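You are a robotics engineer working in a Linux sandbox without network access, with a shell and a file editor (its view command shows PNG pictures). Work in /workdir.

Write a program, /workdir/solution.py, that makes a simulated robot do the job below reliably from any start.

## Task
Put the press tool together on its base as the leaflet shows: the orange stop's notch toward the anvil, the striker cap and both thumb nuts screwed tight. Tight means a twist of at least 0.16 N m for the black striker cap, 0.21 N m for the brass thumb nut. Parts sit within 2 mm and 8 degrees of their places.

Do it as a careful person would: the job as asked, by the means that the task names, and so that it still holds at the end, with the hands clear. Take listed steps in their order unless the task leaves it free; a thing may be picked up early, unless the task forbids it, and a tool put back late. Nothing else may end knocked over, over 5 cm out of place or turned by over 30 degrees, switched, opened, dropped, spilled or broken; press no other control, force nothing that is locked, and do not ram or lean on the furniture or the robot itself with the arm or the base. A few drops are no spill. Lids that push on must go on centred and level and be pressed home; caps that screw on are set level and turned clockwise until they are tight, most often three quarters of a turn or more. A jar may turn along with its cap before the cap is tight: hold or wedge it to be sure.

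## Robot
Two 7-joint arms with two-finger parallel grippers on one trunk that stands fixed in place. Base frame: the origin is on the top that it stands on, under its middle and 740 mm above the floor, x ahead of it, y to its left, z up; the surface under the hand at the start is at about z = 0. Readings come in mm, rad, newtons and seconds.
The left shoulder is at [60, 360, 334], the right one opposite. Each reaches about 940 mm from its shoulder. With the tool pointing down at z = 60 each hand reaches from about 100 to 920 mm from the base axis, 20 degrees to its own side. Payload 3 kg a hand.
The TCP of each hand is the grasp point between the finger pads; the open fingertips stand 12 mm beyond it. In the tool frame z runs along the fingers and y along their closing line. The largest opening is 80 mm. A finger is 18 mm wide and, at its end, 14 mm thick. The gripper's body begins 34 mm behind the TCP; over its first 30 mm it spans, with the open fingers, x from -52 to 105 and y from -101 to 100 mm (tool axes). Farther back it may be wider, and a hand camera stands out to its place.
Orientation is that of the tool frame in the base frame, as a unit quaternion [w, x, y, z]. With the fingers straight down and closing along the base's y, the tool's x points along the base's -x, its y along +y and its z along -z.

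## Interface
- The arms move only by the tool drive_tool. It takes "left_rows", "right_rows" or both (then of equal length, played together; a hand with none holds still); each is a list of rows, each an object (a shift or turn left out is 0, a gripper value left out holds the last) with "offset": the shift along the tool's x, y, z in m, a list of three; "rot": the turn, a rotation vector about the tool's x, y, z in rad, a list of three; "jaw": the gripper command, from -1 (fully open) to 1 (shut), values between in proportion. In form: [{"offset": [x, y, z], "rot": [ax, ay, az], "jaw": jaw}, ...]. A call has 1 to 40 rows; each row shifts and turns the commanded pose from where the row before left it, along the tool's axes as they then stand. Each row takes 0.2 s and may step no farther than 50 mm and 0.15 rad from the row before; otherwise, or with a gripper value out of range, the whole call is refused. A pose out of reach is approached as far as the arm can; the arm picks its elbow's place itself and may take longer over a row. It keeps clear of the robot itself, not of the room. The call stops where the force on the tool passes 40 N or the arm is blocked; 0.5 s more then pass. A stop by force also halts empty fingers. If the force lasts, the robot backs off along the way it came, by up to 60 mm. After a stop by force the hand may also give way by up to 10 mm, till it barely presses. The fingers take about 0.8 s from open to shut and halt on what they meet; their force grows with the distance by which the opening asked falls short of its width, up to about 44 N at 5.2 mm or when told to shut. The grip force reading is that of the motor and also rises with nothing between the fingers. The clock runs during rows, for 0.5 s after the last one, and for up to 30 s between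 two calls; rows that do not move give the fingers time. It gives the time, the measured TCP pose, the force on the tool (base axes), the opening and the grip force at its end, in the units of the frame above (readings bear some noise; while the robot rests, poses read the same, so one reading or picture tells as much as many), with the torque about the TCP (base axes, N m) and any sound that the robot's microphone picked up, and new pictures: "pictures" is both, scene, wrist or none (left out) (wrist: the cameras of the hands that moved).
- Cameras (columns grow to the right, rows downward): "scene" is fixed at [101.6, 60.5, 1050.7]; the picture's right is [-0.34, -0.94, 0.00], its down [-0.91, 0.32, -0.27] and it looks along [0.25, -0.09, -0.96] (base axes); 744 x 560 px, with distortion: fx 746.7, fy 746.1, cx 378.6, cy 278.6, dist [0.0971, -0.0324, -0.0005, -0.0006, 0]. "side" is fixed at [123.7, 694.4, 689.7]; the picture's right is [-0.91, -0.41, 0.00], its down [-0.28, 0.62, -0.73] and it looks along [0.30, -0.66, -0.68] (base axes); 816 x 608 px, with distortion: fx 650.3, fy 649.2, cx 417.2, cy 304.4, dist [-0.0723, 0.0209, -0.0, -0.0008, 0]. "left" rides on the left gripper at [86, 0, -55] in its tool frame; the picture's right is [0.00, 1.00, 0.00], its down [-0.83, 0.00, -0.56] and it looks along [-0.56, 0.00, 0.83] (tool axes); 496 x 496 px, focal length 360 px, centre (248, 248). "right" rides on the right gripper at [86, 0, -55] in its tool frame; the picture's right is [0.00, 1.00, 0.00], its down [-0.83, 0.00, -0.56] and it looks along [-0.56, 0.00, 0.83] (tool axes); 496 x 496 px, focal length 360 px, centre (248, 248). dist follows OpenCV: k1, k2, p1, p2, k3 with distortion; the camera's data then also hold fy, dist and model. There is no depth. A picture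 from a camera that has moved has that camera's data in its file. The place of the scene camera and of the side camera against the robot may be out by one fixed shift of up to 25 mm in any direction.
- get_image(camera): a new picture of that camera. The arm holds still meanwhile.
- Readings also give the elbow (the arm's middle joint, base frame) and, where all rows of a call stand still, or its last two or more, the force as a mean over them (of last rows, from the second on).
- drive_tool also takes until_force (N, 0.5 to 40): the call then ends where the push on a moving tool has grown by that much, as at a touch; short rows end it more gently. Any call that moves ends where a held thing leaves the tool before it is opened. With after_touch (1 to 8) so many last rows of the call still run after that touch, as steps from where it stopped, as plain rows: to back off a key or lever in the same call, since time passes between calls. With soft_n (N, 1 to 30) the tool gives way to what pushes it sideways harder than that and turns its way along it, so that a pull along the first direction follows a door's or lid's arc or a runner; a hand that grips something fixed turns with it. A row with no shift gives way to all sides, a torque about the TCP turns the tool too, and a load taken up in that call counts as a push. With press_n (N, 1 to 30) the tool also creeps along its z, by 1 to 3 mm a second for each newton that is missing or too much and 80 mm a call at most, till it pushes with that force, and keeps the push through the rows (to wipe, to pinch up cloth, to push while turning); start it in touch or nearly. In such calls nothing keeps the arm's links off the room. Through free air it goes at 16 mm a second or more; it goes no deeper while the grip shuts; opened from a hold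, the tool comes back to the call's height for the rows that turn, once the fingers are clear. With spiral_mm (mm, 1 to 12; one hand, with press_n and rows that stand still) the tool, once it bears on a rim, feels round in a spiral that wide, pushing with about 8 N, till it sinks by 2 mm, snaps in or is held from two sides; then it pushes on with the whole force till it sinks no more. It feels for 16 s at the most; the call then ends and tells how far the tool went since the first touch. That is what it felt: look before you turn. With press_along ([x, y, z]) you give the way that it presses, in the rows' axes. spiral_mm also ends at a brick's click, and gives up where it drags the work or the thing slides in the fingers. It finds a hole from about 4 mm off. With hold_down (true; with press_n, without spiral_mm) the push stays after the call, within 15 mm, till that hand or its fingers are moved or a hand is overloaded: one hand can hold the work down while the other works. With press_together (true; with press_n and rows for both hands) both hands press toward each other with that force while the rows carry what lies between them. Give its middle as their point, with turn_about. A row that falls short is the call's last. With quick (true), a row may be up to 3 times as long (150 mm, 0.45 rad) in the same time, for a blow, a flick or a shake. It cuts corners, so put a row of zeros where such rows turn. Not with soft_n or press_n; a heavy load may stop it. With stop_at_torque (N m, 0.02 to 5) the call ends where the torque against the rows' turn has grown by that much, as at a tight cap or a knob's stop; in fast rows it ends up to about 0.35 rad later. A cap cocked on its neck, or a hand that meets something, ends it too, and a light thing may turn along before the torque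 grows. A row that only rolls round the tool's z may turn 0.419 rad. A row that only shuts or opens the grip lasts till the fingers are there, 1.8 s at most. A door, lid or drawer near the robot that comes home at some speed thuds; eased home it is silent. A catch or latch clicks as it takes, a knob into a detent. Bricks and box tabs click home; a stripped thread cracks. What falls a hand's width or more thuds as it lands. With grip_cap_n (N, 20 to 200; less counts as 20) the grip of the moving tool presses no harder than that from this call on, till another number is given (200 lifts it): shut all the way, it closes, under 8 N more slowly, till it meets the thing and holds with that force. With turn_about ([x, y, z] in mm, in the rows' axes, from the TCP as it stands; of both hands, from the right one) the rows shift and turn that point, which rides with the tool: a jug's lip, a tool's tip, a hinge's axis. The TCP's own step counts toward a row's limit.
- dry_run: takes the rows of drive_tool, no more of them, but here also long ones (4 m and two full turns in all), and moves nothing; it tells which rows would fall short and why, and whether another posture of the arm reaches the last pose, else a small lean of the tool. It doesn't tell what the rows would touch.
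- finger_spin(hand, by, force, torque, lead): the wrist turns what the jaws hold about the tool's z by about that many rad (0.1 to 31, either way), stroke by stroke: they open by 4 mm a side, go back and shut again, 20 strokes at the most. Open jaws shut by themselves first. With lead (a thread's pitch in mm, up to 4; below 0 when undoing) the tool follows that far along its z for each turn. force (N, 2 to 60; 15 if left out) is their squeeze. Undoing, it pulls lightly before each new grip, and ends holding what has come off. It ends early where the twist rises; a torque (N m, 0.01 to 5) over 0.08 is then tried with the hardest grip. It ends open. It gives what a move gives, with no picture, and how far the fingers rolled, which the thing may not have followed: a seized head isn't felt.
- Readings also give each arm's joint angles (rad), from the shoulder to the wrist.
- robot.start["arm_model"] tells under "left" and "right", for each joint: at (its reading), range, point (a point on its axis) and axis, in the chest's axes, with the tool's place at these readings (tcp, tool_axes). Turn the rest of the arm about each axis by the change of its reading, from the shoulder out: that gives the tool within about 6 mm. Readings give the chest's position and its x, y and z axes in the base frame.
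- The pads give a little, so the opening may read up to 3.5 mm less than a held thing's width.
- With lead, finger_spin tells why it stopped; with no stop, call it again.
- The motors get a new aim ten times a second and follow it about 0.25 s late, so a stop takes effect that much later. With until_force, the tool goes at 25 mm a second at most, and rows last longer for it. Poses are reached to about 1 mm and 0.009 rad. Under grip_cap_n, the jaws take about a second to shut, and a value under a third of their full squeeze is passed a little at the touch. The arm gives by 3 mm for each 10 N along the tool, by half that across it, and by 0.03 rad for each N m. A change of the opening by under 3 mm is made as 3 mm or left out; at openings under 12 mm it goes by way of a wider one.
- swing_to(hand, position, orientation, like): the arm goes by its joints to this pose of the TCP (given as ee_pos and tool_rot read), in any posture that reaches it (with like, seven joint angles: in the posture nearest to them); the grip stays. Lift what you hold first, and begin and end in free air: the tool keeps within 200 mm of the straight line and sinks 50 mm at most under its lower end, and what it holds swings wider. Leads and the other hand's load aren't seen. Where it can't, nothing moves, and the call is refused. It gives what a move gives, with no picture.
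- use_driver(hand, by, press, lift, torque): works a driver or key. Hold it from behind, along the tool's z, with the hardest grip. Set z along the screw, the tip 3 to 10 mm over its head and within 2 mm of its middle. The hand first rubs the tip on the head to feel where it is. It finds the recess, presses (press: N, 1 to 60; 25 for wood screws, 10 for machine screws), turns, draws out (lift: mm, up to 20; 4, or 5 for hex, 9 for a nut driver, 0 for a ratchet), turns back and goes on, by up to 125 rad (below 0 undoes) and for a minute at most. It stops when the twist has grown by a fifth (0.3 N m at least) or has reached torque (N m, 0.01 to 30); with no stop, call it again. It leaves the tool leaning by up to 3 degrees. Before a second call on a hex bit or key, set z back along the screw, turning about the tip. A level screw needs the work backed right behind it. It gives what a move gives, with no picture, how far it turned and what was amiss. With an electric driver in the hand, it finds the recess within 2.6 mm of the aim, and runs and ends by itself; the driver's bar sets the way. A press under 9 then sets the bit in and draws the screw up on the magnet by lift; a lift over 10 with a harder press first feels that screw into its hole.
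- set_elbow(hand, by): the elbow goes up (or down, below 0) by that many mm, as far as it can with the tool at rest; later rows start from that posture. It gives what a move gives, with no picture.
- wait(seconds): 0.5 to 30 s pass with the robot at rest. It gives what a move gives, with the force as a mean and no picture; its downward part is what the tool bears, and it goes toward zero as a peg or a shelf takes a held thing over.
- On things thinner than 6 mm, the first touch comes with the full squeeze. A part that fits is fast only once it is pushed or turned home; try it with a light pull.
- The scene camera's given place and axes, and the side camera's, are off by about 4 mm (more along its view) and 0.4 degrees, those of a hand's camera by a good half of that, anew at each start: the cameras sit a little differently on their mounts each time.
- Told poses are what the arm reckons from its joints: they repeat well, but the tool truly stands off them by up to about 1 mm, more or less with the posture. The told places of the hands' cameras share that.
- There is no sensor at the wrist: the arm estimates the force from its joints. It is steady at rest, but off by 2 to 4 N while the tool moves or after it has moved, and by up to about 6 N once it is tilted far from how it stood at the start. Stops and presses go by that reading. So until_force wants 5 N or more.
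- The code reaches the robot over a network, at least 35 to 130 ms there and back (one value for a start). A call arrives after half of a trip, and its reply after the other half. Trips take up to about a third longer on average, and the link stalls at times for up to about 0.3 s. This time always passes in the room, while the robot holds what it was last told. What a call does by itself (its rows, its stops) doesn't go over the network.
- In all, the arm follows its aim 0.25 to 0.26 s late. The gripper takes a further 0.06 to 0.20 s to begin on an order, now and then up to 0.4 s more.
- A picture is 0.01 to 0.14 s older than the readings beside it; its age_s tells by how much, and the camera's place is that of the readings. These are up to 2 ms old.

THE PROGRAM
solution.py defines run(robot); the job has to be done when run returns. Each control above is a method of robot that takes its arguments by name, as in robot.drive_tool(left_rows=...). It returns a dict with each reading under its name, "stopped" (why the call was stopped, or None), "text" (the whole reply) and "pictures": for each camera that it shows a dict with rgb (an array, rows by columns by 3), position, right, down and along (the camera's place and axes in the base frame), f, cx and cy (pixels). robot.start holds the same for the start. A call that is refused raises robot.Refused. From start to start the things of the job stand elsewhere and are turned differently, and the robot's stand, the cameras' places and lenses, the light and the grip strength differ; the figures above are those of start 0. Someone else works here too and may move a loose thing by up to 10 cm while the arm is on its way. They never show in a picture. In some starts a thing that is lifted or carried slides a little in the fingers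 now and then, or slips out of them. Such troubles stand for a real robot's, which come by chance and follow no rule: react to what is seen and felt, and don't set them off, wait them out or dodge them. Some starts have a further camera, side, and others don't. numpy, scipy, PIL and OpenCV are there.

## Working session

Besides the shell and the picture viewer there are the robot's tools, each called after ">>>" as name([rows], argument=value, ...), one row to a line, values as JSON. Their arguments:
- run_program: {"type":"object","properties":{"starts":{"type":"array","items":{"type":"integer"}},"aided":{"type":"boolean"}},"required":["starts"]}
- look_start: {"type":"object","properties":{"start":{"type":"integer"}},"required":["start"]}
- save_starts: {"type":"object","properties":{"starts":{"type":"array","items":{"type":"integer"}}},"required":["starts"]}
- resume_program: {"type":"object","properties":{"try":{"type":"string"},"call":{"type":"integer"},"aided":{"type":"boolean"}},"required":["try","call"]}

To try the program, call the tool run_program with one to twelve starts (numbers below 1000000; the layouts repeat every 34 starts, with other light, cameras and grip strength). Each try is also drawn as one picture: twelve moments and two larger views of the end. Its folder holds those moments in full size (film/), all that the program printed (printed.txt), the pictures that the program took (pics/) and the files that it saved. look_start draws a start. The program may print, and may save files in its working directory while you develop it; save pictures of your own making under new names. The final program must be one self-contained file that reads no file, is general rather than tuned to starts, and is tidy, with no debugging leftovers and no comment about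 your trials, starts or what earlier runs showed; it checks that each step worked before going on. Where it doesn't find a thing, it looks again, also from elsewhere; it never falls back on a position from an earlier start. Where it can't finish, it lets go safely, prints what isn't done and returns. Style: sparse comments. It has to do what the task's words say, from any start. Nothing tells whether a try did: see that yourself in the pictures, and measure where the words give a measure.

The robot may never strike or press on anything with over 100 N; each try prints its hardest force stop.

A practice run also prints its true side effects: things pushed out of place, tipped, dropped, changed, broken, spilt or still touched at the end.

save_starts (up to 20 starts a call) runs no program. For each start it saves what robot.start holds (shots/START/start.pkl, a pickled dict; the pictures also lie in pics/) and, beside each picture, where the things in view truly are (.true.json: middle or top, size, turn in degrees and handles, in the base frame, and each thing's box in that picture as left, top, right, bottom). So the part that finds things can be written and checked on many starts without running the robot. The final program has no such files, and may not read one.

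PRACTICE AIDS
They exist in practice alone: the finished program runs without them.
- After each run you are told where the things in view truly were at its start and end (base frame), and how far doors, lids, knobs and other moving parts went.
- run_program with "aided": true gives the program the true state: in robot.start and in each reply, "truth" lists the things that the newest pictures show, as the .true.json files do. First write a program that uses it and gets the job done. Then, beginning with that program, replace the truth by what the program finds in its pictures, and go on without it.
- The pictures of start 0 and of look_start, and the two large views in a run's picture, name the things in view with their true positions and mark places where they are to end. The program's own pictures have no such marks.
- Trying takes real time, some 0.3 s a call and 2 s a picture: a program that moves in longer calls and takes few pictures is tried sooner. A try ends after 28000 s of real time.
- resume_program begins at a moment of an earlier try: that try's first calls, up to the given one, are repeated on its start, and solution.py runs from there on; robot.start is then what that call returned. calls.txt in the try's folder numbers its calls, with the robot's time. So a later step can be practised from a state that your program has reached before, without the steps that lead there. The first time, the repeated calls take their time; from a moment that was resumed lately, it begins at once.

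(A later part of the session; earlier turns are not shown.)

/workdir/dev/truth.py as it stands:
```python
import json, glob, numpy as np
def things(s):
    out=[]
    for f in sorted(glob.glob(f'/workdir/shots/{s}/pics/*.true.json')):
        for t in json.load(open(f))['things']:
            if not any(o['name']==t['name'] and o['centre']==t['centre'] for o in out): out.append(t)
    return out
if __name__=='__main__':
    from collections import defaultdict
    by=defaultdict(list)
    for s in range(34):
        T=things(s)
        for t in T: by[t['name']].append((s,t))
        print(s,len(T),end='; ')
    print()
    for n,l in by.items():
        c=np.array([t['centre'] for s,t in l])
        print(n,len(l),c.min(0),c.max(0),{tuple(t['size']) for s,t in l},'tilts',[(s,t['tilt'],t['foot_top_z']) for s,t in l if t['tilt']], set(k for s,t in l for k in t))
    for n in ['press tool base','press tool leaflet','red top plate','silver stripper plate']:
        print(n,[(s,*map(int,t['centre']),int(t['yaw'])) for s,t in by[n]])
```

```bash
cd /workdir; cat src/50_find.py
```

```text
# ---------------------------------------------------------------- finding things

# Tints rate a colour from 0 to 1; r, b and light are log ratios, all 0 for the table's green.
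def green(r, b, light):
    return ramp(np.hypot(r, b), 0.085, 0.045) * ramp(light, -1.1, -0.8)


def steel(r, b, light):
    return ramp(r + b, 0.08, 0.15) * ramp(np.hypot(r - 0.12, b - 0.11), 0.2, 0.12) * ramp(light, -0.75, -0.5)


def brass(r, b, light):
    return ramp(-b - 1.3 * r + 0.5 * np.maximum(light, 0), 0.0, 0.15) * ramp(-b, 0.08, 0.2) * ramp(r, 0.58, 0.46)


def orange(r, b, light):
    return ramp(r + 0.5 * np.maximum(light, 0), 0.45, 0.55) * ramp(b / np.maximum(r, 0.1), -0.45, -0.7)


def red(r, b, light):
    return ramp(r, 0.5, 0.8) * ramp(b / np.maximum(r, 0.1), -0.5, -0.3)


def blue(r, b, light):
    return ramp(b - r, 0.15, 0.35)


def black(r, b, light):
    dark = np.maximum(ramp(light, -0.7, -0.95), ramp(light, -0.2, -0.45) * ramp(b, 0.06, 0.1))
    return dark * ramp(np.hypot(r - 0.05, b - 0.1), 0.3, 0.2)


def wood(r, b, light):
    return ramp(np.hypot(r - 0.35, b + 0.19), 0.22, 0.13)


def paper(r, b, light):
    return (1 - green(r, b, light)) * ramp(light, -0.8, -0.5)


class Look:
    """How a kind of thing shows from above: its tint, the part that bears it and the height of that."""

    def __init__(self, tint, level, face=None, foot=0.0):
        self.tint, self.level, self.face, self.foot = tint, level, face, foot

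    def unlike_surroundings(self, *colour):
        return np.maximum(self.tint(*colour), 0.4 * (1 - green(*colour)))


LOOKS = {
    "leaflet": Look(paper, 0, Shape([Solid(210, 55, 0, -1, 0, y=55)])),
    "base": Look(steel, 24, Shape([Solid(85, 52, 6, 22, 24)])),
    "plate": Look(red, 13, foot=8), "stripper": Look(steel, 8, foot=14), "stop": Look(orange, 11),
    "rack": Look(wood, 7), "block": Look(wood, 19), "anvil": Look(brass, 15), "nut": Look(brass, 13),
    "cap": Look(black, 15), "collar": Look(black, 18), "spring": Look(blue, 22),
    "punch": Look(steel, 67, Shape([drum(9.9, 66, 67)])), "dowel": Look(steel, 34, Shape([drum(3.9, 33, 34)])),
}
PLATES = ("plate", "stripper")
SLABS = PLATES + ("base", "block", "rack")
PINS = ("punch", "dowel")
FALLEN_LOOKS = {"punch": Look(steel, 9, Shape([Solid(33, 7, 2, 0, 9)])), "dowel": Look(steel, 4, Shape([Solid(17, 4, 2, 0, 4)]))}


class Patch:
    """A level rectangle of square cells on which pictures are laid; rows run along y."""

    def __init__(self, low, high, step):
        self.low, self.step = np.array(low[:2], float), step
        self.size = tuple(int(n) + 1 for n in (np.array(high[:2]) - self.low) / step)
        self.x, self.y = (self.low[i] + step * np.arange(self.size[i]) for i in (0, 1))

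    def lay(self, picture, image, z):
        scale = image.shape[1] / picture.size[0]
        lens = np.diag([picture.focal * scale] * 2 + [1.0])
        lens[:2, 2] = (picture.centre + 0.5) * scale - 0.5
        cells = np.c_[self.step * np.eye(3)[:, :2], np.r_[self.low, z] - picture.place.pos]
        return cv2.warpPerspective(image.astype(np.float32), lens @ picture.place.rot.T @ cells, self.size,
                                   flags=cv2.INTER_LINEAR | cv2.WARP_INVERSE_MAP)

    def fuse(self, pictures, tints, z):
        """Whether any picture shows each cell, and the means of tints over those that do."""
        sums = np.zeros((1 + len(tints),) + self.size[::-1], np.float32)
        for picture in pictures:
            rows, columns = np.nonzero(self.lay(picture, picture.open, z) > 0.9)
            away = (self.x[columns] - picture.place.pos[0]) ** 2 + (self.y[rows] - picture.place.pos[1]) ** 2
            share = (1e5 / (away + picture.place.pos[2] ** 2)) ** 2
            colour = self.lay(picture, picture.colours, z)[rows, columns].T
            sums[:, rows, columns] += [share] + [share * tint(*colour) for tint in tints]
        seen = sums[0] > 0.01
        return seen, *(seen * sums[1:] / np.maximum(sums[0], 0.01))


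def candidates(kind, pictures, low, high, count, look=None):
    """Poses within a rectangle where the kind's tint fills its outline and ends there, best first."""
    look = look or LOOKS[kind]
    face = look.face or SHAPES[kind]
    step = max(face.radius / (25 if kind == "rack" else 14), min(face.solids[0].half[1] / 4, 3.0))
    margin = face.radius + 5 * step
    patch = Patch(np.subtract(low, margin), np.add(high, margin), step)
    _, like, unlike = patch.fuse(pictures, [look.tint, look.unlike_surroundings], look.foot + look.level)
    line = np.arange(-int(margin / step), int(margin / step) + 1) * step
    cells = np.dstack(np.meshgrid(line, line) + (np.full((len(line),) * 2, look.level - 0.5),))
    yaws = [0.0] if face.round else -np.pi / 2 + np.arange(-5, 6) * 0.07 if kind == "leaflet" else np.arange(0, np.pi, 0.105)
    size = [fft.next_fast_len(n, real=True) for n in like.shape]
    spectra = fft.rfft2(np.float32([like, -unlike]), size)
    scores = []
    for yaw in yaws:
        away = face.distance(cells @ rot_z(yaw))[::-1, ::-1]
        kernels = np.float32([mask / mask.sum() for mask in (away < 0, (away > step) & (away < 3.5 * step))])
        score = fft.irfft2((spectra * fft.rfft2(kernels, size)).sum(0), size)
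        scores.append(np.roll(score, -(len(line) // 2), (0, 1))[:like.shape[0], :like.shape[1]])
    best, which = np.max(scores, 0), np.argmax(scores, 0)
    best *= (patch.x > low[0]) & (patch.x < high[0]) & (patch.y[:, None] > low[1]) & (patch.y[:, None] < high[1])
    found, least = [], max(0.08, 0.25 * best.max())
    while len(found) < count and best.max() > least:
        row, column = np.unravel_index(best.argmax(), best.shape)
        found.append(flat_pose(patch.x[column], patch.y[row], look.foot, yaws[which[row, column]]))
        best[np.hypot(patch.x - patch.x[column], patch.y[:, None] - patch.y[row]) < max(0.8 * face.radius, 24)] = 0
    return found


def tint_shares(kind, pose, pictures):
    """How much of the kind's tint lies within its outline, how little of it looks like bare table
    round it, and how many whole views of it that rests on."""
    look, shape = LOOKS[kind], SHAPES[kind]
    face = look.face if look.face and pose.tilt < 0.7 else shape
    inverse, size = pose.inverse(), np.hypot(face.radius, face.height / 2) + 8
    within, around, views = [[]], [[]], 0.0
    for picture in pictures:
        eye = picture.place.pos
        points = pose(np.mean([s.centre for s in face.solids], 0)) + grid(size, size / 16, picture.place.rot.T[:2])
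        shown = picture.shows(points + 0.3 * size * unit(eye - points))
        if shown.any():
            inner, close, near = (face.hides(inverse(2 * points - eye), inverse(eye), grow) for grow in (-0.4, 2, 8))
            colour = sample(picture.colours, picture.project(points))
            within.append(look.tint(*colour[inner & shown].T))
            around.append(look.unlike_surroundings(*colour[near & ~close & shown].T))
            views += (inner & shown).sum() / max(inner.sum(), 1)
    return *(values.sum() / max(len(values), 1) for values in map(np.concatenate, (within, around))), views


class Sighting(Thing):
    """A thing fitted to pictures from a guess of its pose, with a score from 0 to 1.

    The guess is first slid by up to `spread` along the given axes, level ones if there are none.
    """

    def __init__(self, kind, guess, pictures, spread=8.0, free=None, axes=np.eye(3)[:2], pivot=None):
        shape = SHAPES[kind]
        views = sorted(((len(p.edges_of(shape, guess)[0]) / np.linalg.norm(p.place.pos - guess.pos) ** 2, p)
                        for p in pictures), key=lambda view: -view[0])
        pictures = [p for worth, p in views[:3] if worth >= 0.1 * views[0][0]]
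        fine = max(pictures[0].mm_per_pixel(guess(shape.height * UP)), 0.2)
        guess = slide(shape, guess, pictures, grid(spread, max(1.5 * fine, spread / 12 * (len(axes) > 1)), axes))
        reaches = (np.clip(spread / fine, 8, 16), 8) * int(shows_yaw(shape, guess)) + (5, 3, 2.5)
        self.fit = Fit(shape, guess, pictures, on_table(shape, guess) if free is None else free, reaches, pivot)
        super().__init__(kind, self.fit.pose, 1.0 + 1.5 * fine)
        self.cover = self.fit.count / max(len(shape.edges(self.pose.inverse()(pictures[0].place.pos))[0]), 1)
        self.tinted, self.crowded, _ = tint_shares(kind, self.pose, pictures)
        self.score = self.fit.share * ramp(self.tinted - 0.7 * self.crowded, 0, 0.5) * ramp(self.cover, 0, 0.6)
        self.merit = self.score * (self.fit.share * self.fit.count) ** 0.5 * (0.9 if self.lie else 1)


def plate_sighting(kind, guess, pictures, spread):
    """The best fit of a plate that lies level on the rack or the table, or else aslant with an edge on the table."""
    slab = SHAPES[kind].solids[0]
    top, foot = guess(slab.z1 * UP), slab.outline(8.0)[0]
    sight = min((p.place.pos - top for p in pictures), key=np.linalg.norm)

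    def laid(rot, z):
        pose = Pose(top - rot @ (slab.z1 * UP), rot)
        return pose.moved((z - pose(foot)[:, 2].min()) * sight / sight[2])

    tries = [Sighting(kind, laid(rot_z(guess.yaw), z), pictures, spread) for z in (RACK_TOP, 0)]
    for roll, pitch in itertools.product((-0.3, 0, 0.3), (-0.13, 0, 0.13)) if max(t.score for t in tries) < 0.8 else ():
        start = laid(rot_z(guess.yaw) @ rot_y(pitch) @ rot_x(roll), 0 if roll or pitch else 6)
        slant = Sighting(kind, start, pictures, spread, freedoms(15 * np.eye(3), 0.3 * np.eye(3)))
        lowest = slant.pose(foot)[:, 2].min()
        slant.pose = slant.pose.moved(max(-lowest, 0) * sight / sight[2])
        slant.score *= (0.9 if kind == "plate" else 0.8) * (0.8 + 0.2 * ramp(abs(lowest), 8, 3))
        tries.append(slant)
    return max(tries, key=lambda t: t.score)


def held_sighting(load, picture):
    """The best fit of a part in the fingers, which can only have slid or pivoted between the pads."""
    across, closing, along = picture.tool.rot.T
    pivot, slim = load.pose.inverse().pos, load.shape.round

    def fitted(guess, give):
        free = freedoms([give * across, 0.4 * closing, 4 * along], [0.05 * closing])
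        return Sighting(load.kind, guess, [picture], 0.0, free, pivot=pivot)

    seen = fitted(picture.tool @ load.pose, 0.7)
    if seen.fit.share < (0.85 if load.kind in PLATES else 0.45):
        shifts = grid(11, 0.5, [np.cross(closing, UP) * (0.25 if slim else 3), UP])
        guesses = (slide(load.shape, picture.tool @ Pose(rot=rot_y(turn)) @ load.pose, [picture], shifts)
                   for turn in np.arange(-5, 6) * 0.14)
        tries = [fitted(guess, 0.7 if slim else 2.0) for guess in guesses]
        moved = max(tries, key=lambda t: t.fit.share * ramp(t.tinted, 0, 0.5) * (t.fit.count > 0.5 * seen.fit.count))
        if moved.fit.share > seen.fit.share + 0.15 and moved.fit.count > 0.5 * seen.fit.count:
            return moved
    return seen


def best_sighting(kind, guess, pictures):
    """The best fit near a guess, over the ways in which the kind may lie there."""
    if kind in PLATES:
        return plate_sighting(kind, guess, pictures, 10.0)
    turns = (0, np.pi) if kind in ("base", "stop", "block") else (0,)
    tries = [Sighting(kind, guess @ flat_pose(0, 0, 0, turn), pictures) for turn in turns]
    if kind == "stop" and max(t.score for t in tries) < 0.6:
        tries += [Sighting(kind, guess @ flat_pose(0, 0, 0, turn + off), pictures, 20.0)
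                  for turn in turns for off in (-0.25, 0, 0.25)]
    return max(tries, key=lambda t: t.score)


def any_way_up(kind, point, spread, picture, things):
    """Fits of a part seen toward a point: the best for each lie on each level top along that line of sight."""
    shape, eye = SHAPES[kind], picture.place.pos
    sight = (point - eye) / (point - eye)[2]
    tops = [(t, t.pose(t.shape.solids[0].z1 * UP)[2]) for t in things if t.kind in SLABS]
    tries = []
    for rest in (resting(kind, rot) for rot in LIES[kind]):
        under = eye - sight * (eye - rest(shape.height / 2 * UP))[2]
        spots = [under * (1, 1, 0) + z * sight for z in [0.0] + [z for _, z in tops]]
        for spot in spots[:1] + [spot for spot, (t, _) in zip(spots[1:], tops) if t.distance(spot) < spread - 8]:
            yaws = np.arange(24 if shows_yaw(shape, rest) else 1) * np.pi / 12
            guesses = [slide(shape, flat_pose(*spot, yaw) @ rest, [picture], grid(spread, 1.3)) for yaw in yaws]
            guesses.sort(key=lambda pose: -np.tanh(picture.edge_strength(*picture.edges_of(shape, pose)[1:]) / 0.04).sum())
            tries += sorted((Sighting(kind, pose, [picture], 2.0) for pose in guesses[:6]), key=lambda t: -t.merit)[:3]
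    return tries


def could_lie(seen, things):
    """Whether a sighted part is clear of other things and borne by the table or by one of them.

    A pin on the table must have bare table all round it, or it may be the edge of anything pale.
    """
    if seen.foot[2] < 1:
        borne = seen.kind not in PINS or seen.crowded < 0.15
    else:
        borne = any(t.distance(seen.foot) < 2 for t in things if t.kind in SLABS)
    return borne and all(t.distance(seen.middle) > -2 for t in things if t.kind != "clutter")


def fallen_sightings(kind, picture, low, high, room, things):
    """Fits of a part, lying in any way, wherever a picture shows its tint within a rectangle; best first.

    Polished pins mirror what is round them, so a small rectangle is also searched for their outlines.
    """
    looks = [table[kind] for table in (LOOKS, FALLEN_LOOKS) if kind in table]
    open_view = picture.without(*(t for t in things if t.kind not in SLABS or LOOKS[t.kind].tint is looks[0].tint))
    open_view.open = open_view.open & room.workable(open_view.floor)
    aims = [(pose(look.level * UP), 9.0) for look in looks for pose in candidates(kind, [open_view], low, high, 2, look)]
    if kind in PINS and max(high - low) < 100:
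        aims.append((np.r_[(low + high) / 2, 20], 40.0))
    tries = []
    for point, spread in aims:
        near = [t for t in things if t.kind != "clutter" and t.distance(point) < 200]
        tries += any_way_up(kind, point, spread, picture.without(*near), near)
    return sorted((t for t in tries if room.workable(t.middle) and could_lie(t, things)), key=lambda t: -t.merit)


def dowels_in(block, pictures):
    """The dowels that stand in the block, whichever way round it is; the clearest first."""
    tries = [Sighting("dowel", block.pose @ flat_pose(s * x, 0, 6), pictures, 3.0) for x in BLOCK_HOLES for s in (1, -1)]
    return sorted((t for t in tries if t.tinted > 0.3 and t.cover > 0.4 and t.fit.share > 0.35),
                  key=lambda t: -t.tinted * t.fit.share)


STOCK = (("base",), ("plate",), ("stripper",), ("block",), ("rack",), ("stop",),
         ("anvil", "nut", "nut"), ("cap", "collar", "collar"), ("spring", "spring"), ("punch",), ("dowel", "dowel"))


def shown_area(room, pictures):
    """The corners of the rectangle of table that the pictures show."""
    floor = np.concatenate([p.floor[p.open][:, :2] for p in pictures] + [np.zeros((0, 2))])
    return (np.maximum(floor.min(0, initial=1e3), (-50, room.right_wall)),
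            np.minimum(floor.max(0, initial=-1e3), (room.back_wall, 720)))


def belief(room, seen):
    """A sighting's score, less where it lies so far from the base that it may belong to other work."""
    away = min((np.linalg.norm(seen.middle - base.pose.pos) for base in room.of("base")), default=0)
    return seen.score * ramp(away, 1150, 580) * room.workable(seen.middle)


def inventory(room, pictures, wanted):
    """Adds wanted things to the room, large ones first so that they explain what lies behind them."""
    low, high = shown_area(room, pictures)
    pictures = [p.without(*room.things) for p in pictures if (low < high).all()]
    for group in STOCK if pictures else ():
        count = sum(wanted[kind] for kind in set(group))
        seen = [best_sighting(kind, pose, pictures) for kind in set(group) - {"dowel"} if wanted[kind]
                for pose in candidates(kind, pictures, low, high, count + 2)]
        seen = sorted((s for s in seen if belief(room, s) > 0.35), key=lambda s: -belief(room, s))
        if "dowel" in group and count:
            seen = [dowel for block in room.of("block") for dowel in dowels_in(block, pictures)]
        found = []
        for thing in seen:
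            if wanted[thing.kind] and all(np.linalg.norm(thing.middle - t.middle) > 20 for t in found + room.of(thing.kind)):
                wanted[thing.kind] -= 1
                found.append(thing)
        room.things += found
        pictures = [p.without(*found) for p in pictures]


def leaflets(room, pictures):
    """The leaflets that stand along the back of the table, this job's and any other's."""
    found, outlines = [], [copy.copy(p) for p in pictures]
    for picture in outlines:
        by_table = cv2.dilate(cv2.erode(green(*cv2.split(picture.colours)), np.ones((5, 5))), np.ones((13, 13)))
        picture.tensor = picture.tensor * by_table[..., None]
    for guess in candidates("leaflet", pictures, (380, room.right_wall + 170), (room.back_wall - 150, 950), 3):
        leant = (flat_pose(*guess.pos, -np.pi / 2 + turn) @ Pose(rot=rot_x(LEAFLET_LEAN)) for turn in np.arange(-3, 4) * 0.06)
        seen = max((Sighting("leaflet", pose, outlines, 35.0) for pose in leant), key=lambda t: t.fit.share * t.fit.count)
        if seen.fit.share > 0.35 and seen.tinted > 0.8 and all(abs(seen.pose.pos - t.pose.pos)[1] > 380 for t in found):
            found.append(seen)
    return found


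def leaflet_stand(leaflet):
    steps = [Solid(210, 100 - y / 2, 0, 0, (y - 4) * np.tan(LEAFLET_LEAN), y=100 + y / 2) for y in (35, 70, 105, 135)]
    return fixture(steps, flat_pose(*leaflet.pose.pos, leaflet.pose.yaw), 6.0)


def clutter(room, pictures):
    """Boxes round whatever else covers the table; one at the back may be a leaflet, seen in part, and is as tall."""
    patch = Patch((120, room.right_wall + 25), (room.back_wall - 40, 720), 4.0)
    seen, bare = patch.fuse([p.without(*room.things) for p in pictures], [green], 15.0)
    covered = cv2.morphologyEx(np.uint8(seen & (bare < 0.15)), cv2.MORPH_OPEN, np.ones((6, 6)))
    boxes = []
    for middle, size, angle in map(cv2.minAreaRect, cv2.findContours(covered, cv2.RETR_EXTERNAL, cv2.CHAIN_APPROX_SIMPLE)[0]):
        pose = flat_pose(*(patch.low + patch.step * vec(*middle)), 0, np.radians(angle))
        box = Solid(*(patch.step * vec(*size) / 2), 0, 0, 270 if pose.pos[0] > 450 else 45)
        boxes.append(Thing("clutter", pose, 4.0, Shape([box])))
    return boxes


def table_reach(pictures, axis, known):
    """How far beyond what is known the green top reaches, toward the back (axis 0) or the right (axis 1)."""
    patch = Patch(*(((known - 30, -1100), (900, 700)) if axis == 0 else ((0, known - 500), (680, known + 30))), 5.0)
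    seen, value = patch.fuse(pictures, [green], 0.0)
    share = value.sum(axis) / np.maximum(seen.sum(axis), 25)
    places, share = (patch.x, share) if axis == 0 else (patch.y[::-1], share[::-1])
    ends = np.flatnonzero(share < (0.12, 0.3)[axis])
    return places[max(ends[0] - 1, 0)] if len(ends) else places[-1]


def sweep(rig, shift=0.0):
    """Pictures of the whole top from the hand cameras."""
    left, right = rig.hands
    count = int((400 - rig.room.right_wall) / 290)
    pictures = []
    for k, y in enumerate(np.linspace(rig.room.right_wall + 190, 310, count + 1) + shift):
        for x, bearing in ((170, np.pi), (490, 0))[::1 - 2 * (k % 2)]:
            pictures += rig.look_at(vec(x, y, 0), 440, bearing + shift / 200, [left if y > 60 else right])
    return pictures


def survey(rig):
    """Finds where the top ends, keeping high above whatever may stand on it; returns its pictures."""
    room, right = rig.room, rig.hands[1]
    room.right_wall = min(room.right_wall, right.pose.pos[1] - 110)
    for hand in rig.hands:
        hand.picture(rig.robot.start["pictures"][hand.name])
        hand.shift(max(370 - hand.pose.pos[2], 0) * UP, gap=OPEN)
    room.things = [fixture([Solid(200, 1500, 0, 0, 290)], flat_pose(640, 0), 0),
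                   fixture([Solid(500, 1500, 0, 0, 130)], flat_pose(300, 0), 0)]
    pictures = []
    for _ in range(4):
        known = room.right_wall
        pictures += rig.look_at(vec(380, known + 30, 0), 440, -np.pi / 2, [right])
        room.right_wall = min(known, table_reach(pictures, 1, known))
        if room.right_wall > known - 170:
            break
    pictures += sweep(rig)
    room.back_wall = max(room.back_wall, table_reach(pictures, 0, room.back_wall))
    unsurveyed = fixture([Solid(150, 300, 0, 0, 290)], flat_pose(630, 950), 0)
    room.things = [unsurveyed]
    return pictures
```

```bash
cd /workdir; sed -n 90,135p runs/032_start207/log.txt | cut -c1-260; cat dev/m.py; cat dev/tw.py | head -60
```

```text
> recover seat:anvil
  #57 t125.4 wait r [ 528.7 -359.7  625.5] F [-0.2 -1.8 -1.7] Tz -0.07 gap 80.0 0.1 {'seconds': 1.0}  
  #58 t126.2 drive l [307.9  30.9  88.9] F [ 0.7 -1.8  0.3] Tz -0.01 gap 0.0 27.4   
  #59 t128.6 drive l [307.6  31.  133.7] F [ 0.5 -0.2 -0.9] Tz 0.09 gap 0.0 27.5 {'until_force': 20}  
  #60 t130.2 drive l [307.7  31.  133.6] F [ 0.3 -0.2 -0.7] Tz 0.11 gap 79.6 0.0   
  #61 t132.9 swing l [353.5   2.7 176.9] F [-0.1 -0.3  0.3] Tz -0.13 gap 79.6 0.1   
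  #62 pic left
< find_base -> True <base [305.7  29.9  60.8] tilt 0 s0.90 sh0.90 n509 t0.85 c0.03 err [-0.3 -0.1 -0.2] true tilt 0> 0.1s
< height_over_seat -> 3.66 <anvil [305.9  30.   29.3] tilt 0 s0.37 sh0.37 n62 t0.78 c0.40 err [ 0.9 -0.  -0.7] true tilt 31> <anvil [305.6  30.1  28.7] tilt 0 s0.35 sh0.35 n62 t0.79 c0.40 err [ 0.6  0.1 -1.3] true tilt 31> 0.1s
< measure -> 3.66 0.4s
< direct_pick -> [leg(left 2.0 gap 52) grip(30 0.0 askew 0.0 lie 0) leg(left 1.6 gap 38)] 1.0s
> pick <anvil [305.7  29.9  14. ]> leg(left 2.0 gap 52) grip(30 0.0 askew 0.0 lie 0) leg(left 1.6 gap 38)
  #63 t135.5 drive l [353.4   2.7 176.8] F [ 0.2 -0.6  0. ] Tz -0.14 gap 51.7 0.1   
  #64 t136.6 swing l [305.6  30.  190.7] F [-0.7 -0.2 -0.3] Tz -0.02 gap 51.7 0.1   
  #65 pic left
< find_part -> True <anvil [301.9  29.3  25. ] tilt 0 s0.52 sh0.52 n59 t0.87 c0.42 err [-3.1 -0.7 -5. ] true tilt 31> 0.1s
  #66 t138.2 drive l [301.4  29.4 156. ] F [ 0.  -0.7  0.1] Tz 0.24 gap 51.7 0.1   
  #67 t143.6 drive l [302.1  29.3  38.1] F [ 0.8 -0.7  1.6] Tz 0.1 gap 51.7 0.0 {'until_force': 12}  
  #68 pic left
< find_part -> False <anvil [299.6  29.5  25. ] tilt 0 s0.19 sh0.23 n63 t0.74 c0.50 err [-5.4 -0.5 -5. ] true tilt 31> 0.1s
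  #69 t145.6 drive l [301.8  29.4 191.3] F [-0.4 -1.3 -0.7] Tz -0.08 gap 51.7 0.1   
> find_near [301.9  29.3  14. ]
  #70 t147.9 swing l [388.   79.3 218.4] F [ 0.2 -0.1  0.8] Tz -0.2 gap 51.7 0.0   
  #71 pic left
> search []
< inventory {'anvil': 1} missing {'anvil': 1} -540.0 745.0 0.1s
  #72 t154.3 swing l [310.2 110.  223.2] F [-0.2 -0.8 -0.7] Tz -0.33 gap 51.7 0.0   
  #73 pic left
  #74 t158.6 swing l [243.1  -6.3 223.1] F [ 0.5 -0.3  0.6] Tz 0.0 gap 51.7 0.1   
  #75 pic left
  #76 t161.9 swing l [528.  360.2 625.5] F [0.8 0.2 0.9] Tz -0.01 gap 51.7 0.1   
  #77 t165.1 swing r [376.1  -5.2 223.3] F [-0.5 -0.5  0.1] Tz -0.11 gap 80.0 0.1   
  #78 pic right
< inspect <anvil [310.   32.8  38.7] tilt 90 s0.72 sh0.72 n64 t0.84 c0.41 err [5.  2.8 8.7] true tilt 31> [] DROPPED 3.6s
< inventory {'anvil': 1} missing {'anvil': 1} -540.0 745.0 0.1s
  #79 t172.1 swing r [371.5 -90.7 275.2] F [-0.3 -0.1 -1. ] Tz 0.0 gap 80.0 0.0   
  #80 pic right
> search []
< inventory {'anvil': 1} missing {'anvil': 1} -540.0 745.0 0.1s
  #81 t175.6 swing r [ 529.  -359.9  625.4] F [-0.5  0.1 -1.2] Tz -0.05 gap 80.0 0.0   
  #82 t178.4 swing l [371.3 149.9 275.7] F [ 0.2 -1.   1.2] Tz -0.04 gap 51.7 0.0   
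  #83 pic left
> search []
< inventory {'anvil': 1} missing {'anvil': 1} -540.0 745.0 0.1s
> find_lost anvil [301.9  29.3  25. ]
  #84 pic left
import sys; sys.path.insert(0,'/workdir/dev')
import pickle,cv2,numpy as np,glob
run,cols,scale=sys.argv[1],int(sys.argv[2]),float(sys.argv[3]); ims=[]
for n in sys.argv[4:]:
    f=glob.glob(f'/workdir/runs/{run}/rec/{int(n):04d}_*')[0]
    im=cv2.imdecode(pickle.load(open(f,'rb'))[1]['rgb'],1)[:,:,::-1].copy()
    im=cv2.resize(im,None,fx=scale*496/im.shape[1],fy=scale*496/im.shape[0],interpolation=cv2.INTER_CUBIC if scale>1 else cv2.INTER_AREA); cv2.putText(im,n,(5,16),0,.5,(0,0,255),1); ims.append(im)
while len(ims)%cols: ims.append(ims[0]*0)
cv2.imwrite('/workdir/view/a.png',np.vstack([np.hstack(ims[i:i+cols]) for i in range(0,len(ims),cols)]))
# true worlds for offline checks
import sys; sys.path.insert(0,'/workdir/dev')
from sol import *
from truth import things
import pickle
np.set_printoptions(precision=2,suppress=True,linewidth=200)
KIND={'press tool base':'base','brass anvil':'anvil','steel dowel':'dowel','orange back stop':'stop','black stop collar':'collar','blue die spring':'spring','silver stripper plate':'stripper','red top plate':'plate','steel punch':'punch','black striker cap':'cap','brass thumb nut':'nut','wooden pin block':'block','wooden plate rest':'rack','press tool leaflet':'leaflet'}
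def true_things(T):
    out=[]
    for t in T:
        k=KIND.get(t['name'])
        if not k: continue
        x,y,z=t['centre'];a=np.radians(t['yaw'])
        if k=='leaflet': P=flat_pose(x,y,0,a)@Pose((0,-96.5,0),rot_x(LEAFLET_LEAN))
        else: P=flat_pose(x,y,z-t['size'][2]/2,a)
        out.append(Thing(k,P,10 if k=='leaflet' else 1))
    return out
def start(s): return pickle.load(open(f'/workdir/shots/{s}/start.pkl','rb'))
WALL={0:-540,1:-540,2:-1040,3:-540,4:-590,5:-540,6:-640,7:-540,8:-540,9:-540,10:-540,11:-1040,12:-640,13:-640,14:-940,15:-1040,16:-740,17:-640,18:-540,19:-740,20:-540,21:-740,22:-540,23:-540,24:-640,25:-740,26:-540,27:-590,28:-540,29:-740,30:-840,31:-640,32:-640,33:-640}
LEAF={2:(610,-380),3:(610,20),8:(610,0),11:(630,-410),14:(610,-350),15:(640,-460),18:(620,0),26:(610,20),32:(610,0)}
def true_room(s):
    r=Room(); r.right_wall=WALL[s]+5; r.back_wall=690 if s in(4,13,27,28) else 740
    T=things(s)
    if s in LEAF: T.append({'name':'press tool leaflet','centre':[*LEAF[s],133],'yaw':-90})
    r.things=true_things(T); return r
import glob, os
class FakeRobot:
    class Refused(Exception): pass
    def __init__(s,start): s.start=start
_S0=None
def rec(path):
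    global _S0
    _S0=_S0 or start(0)
    c,p,reading,truth=pickle.load(open(path,'rb')); p['rgb']=cv2.imdecode(p['rgb'],1)
    reading=dict(reading,arm_model=_S0['arm_model'])
    return c,p,reading,truth
def draw(pic,things,others=(),scale=1,col=(0,255,255),im=None):
    if im is None: im=cv2.resize(np.ascontiguousarray(pic.rgb[:,:,::-1]),None,fx=scale,fy=scale,interpolation=cv2.INTER_CUBIC)
    for t in things:
        blockers=pic.blockers; pic.blockers=[b for b in blockers if b is not t]
        _,px,n=pic.edges_of(t.shape,t.pose,[o for o in others if o is not t]); pic.blockers=blockers
        for u in (px+.5)*scale-.5: im[int(round(u[1])),int(round(u[0]))]=col
    return im
def pictures(run,only=None):
    """a rig and the recorded hand pictures of a run, calibrated"""
    if not run.startswith('/'): run='/workdir/runs/'+run
    out=[]; rig=None
    for f in sorted(glob.glob(run+'/rec/*.pkl')):
        if rig and only is not None and int(os.path.basename(f)[:4]) not in only: continue
        c,p,reading,truth=rec(f)
        if c not in('left','right'): continue
        if rig is None:
            rig=Rig(FakeRobot(dict(reading,left_finger_gap=80,right_finger_gap=80)))
            for h in rig.hands:
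                h.calibrate(dict(p,rgb=cv2.imread(f'{run}/pics/000_{h.name}.png')[:,:,::-1]))
            if only is not None and int(os.path.basename(f)[:4]) not in only: continue
        rig.reading=reading; h=rig.hands[c=='right']
        pic=h.picture(p); pic.rgb=p['rgb']; pic.truth=true_things(truth or []); pic.raw=truth; pic.name=run[-10:]+'/'+os.path.basename(f)[:-4]; pic.gap=h.gap; pic.grip=reading[c+'_grip_force']; pic.hand=h
        out.append(pic)
    return rig,out
```

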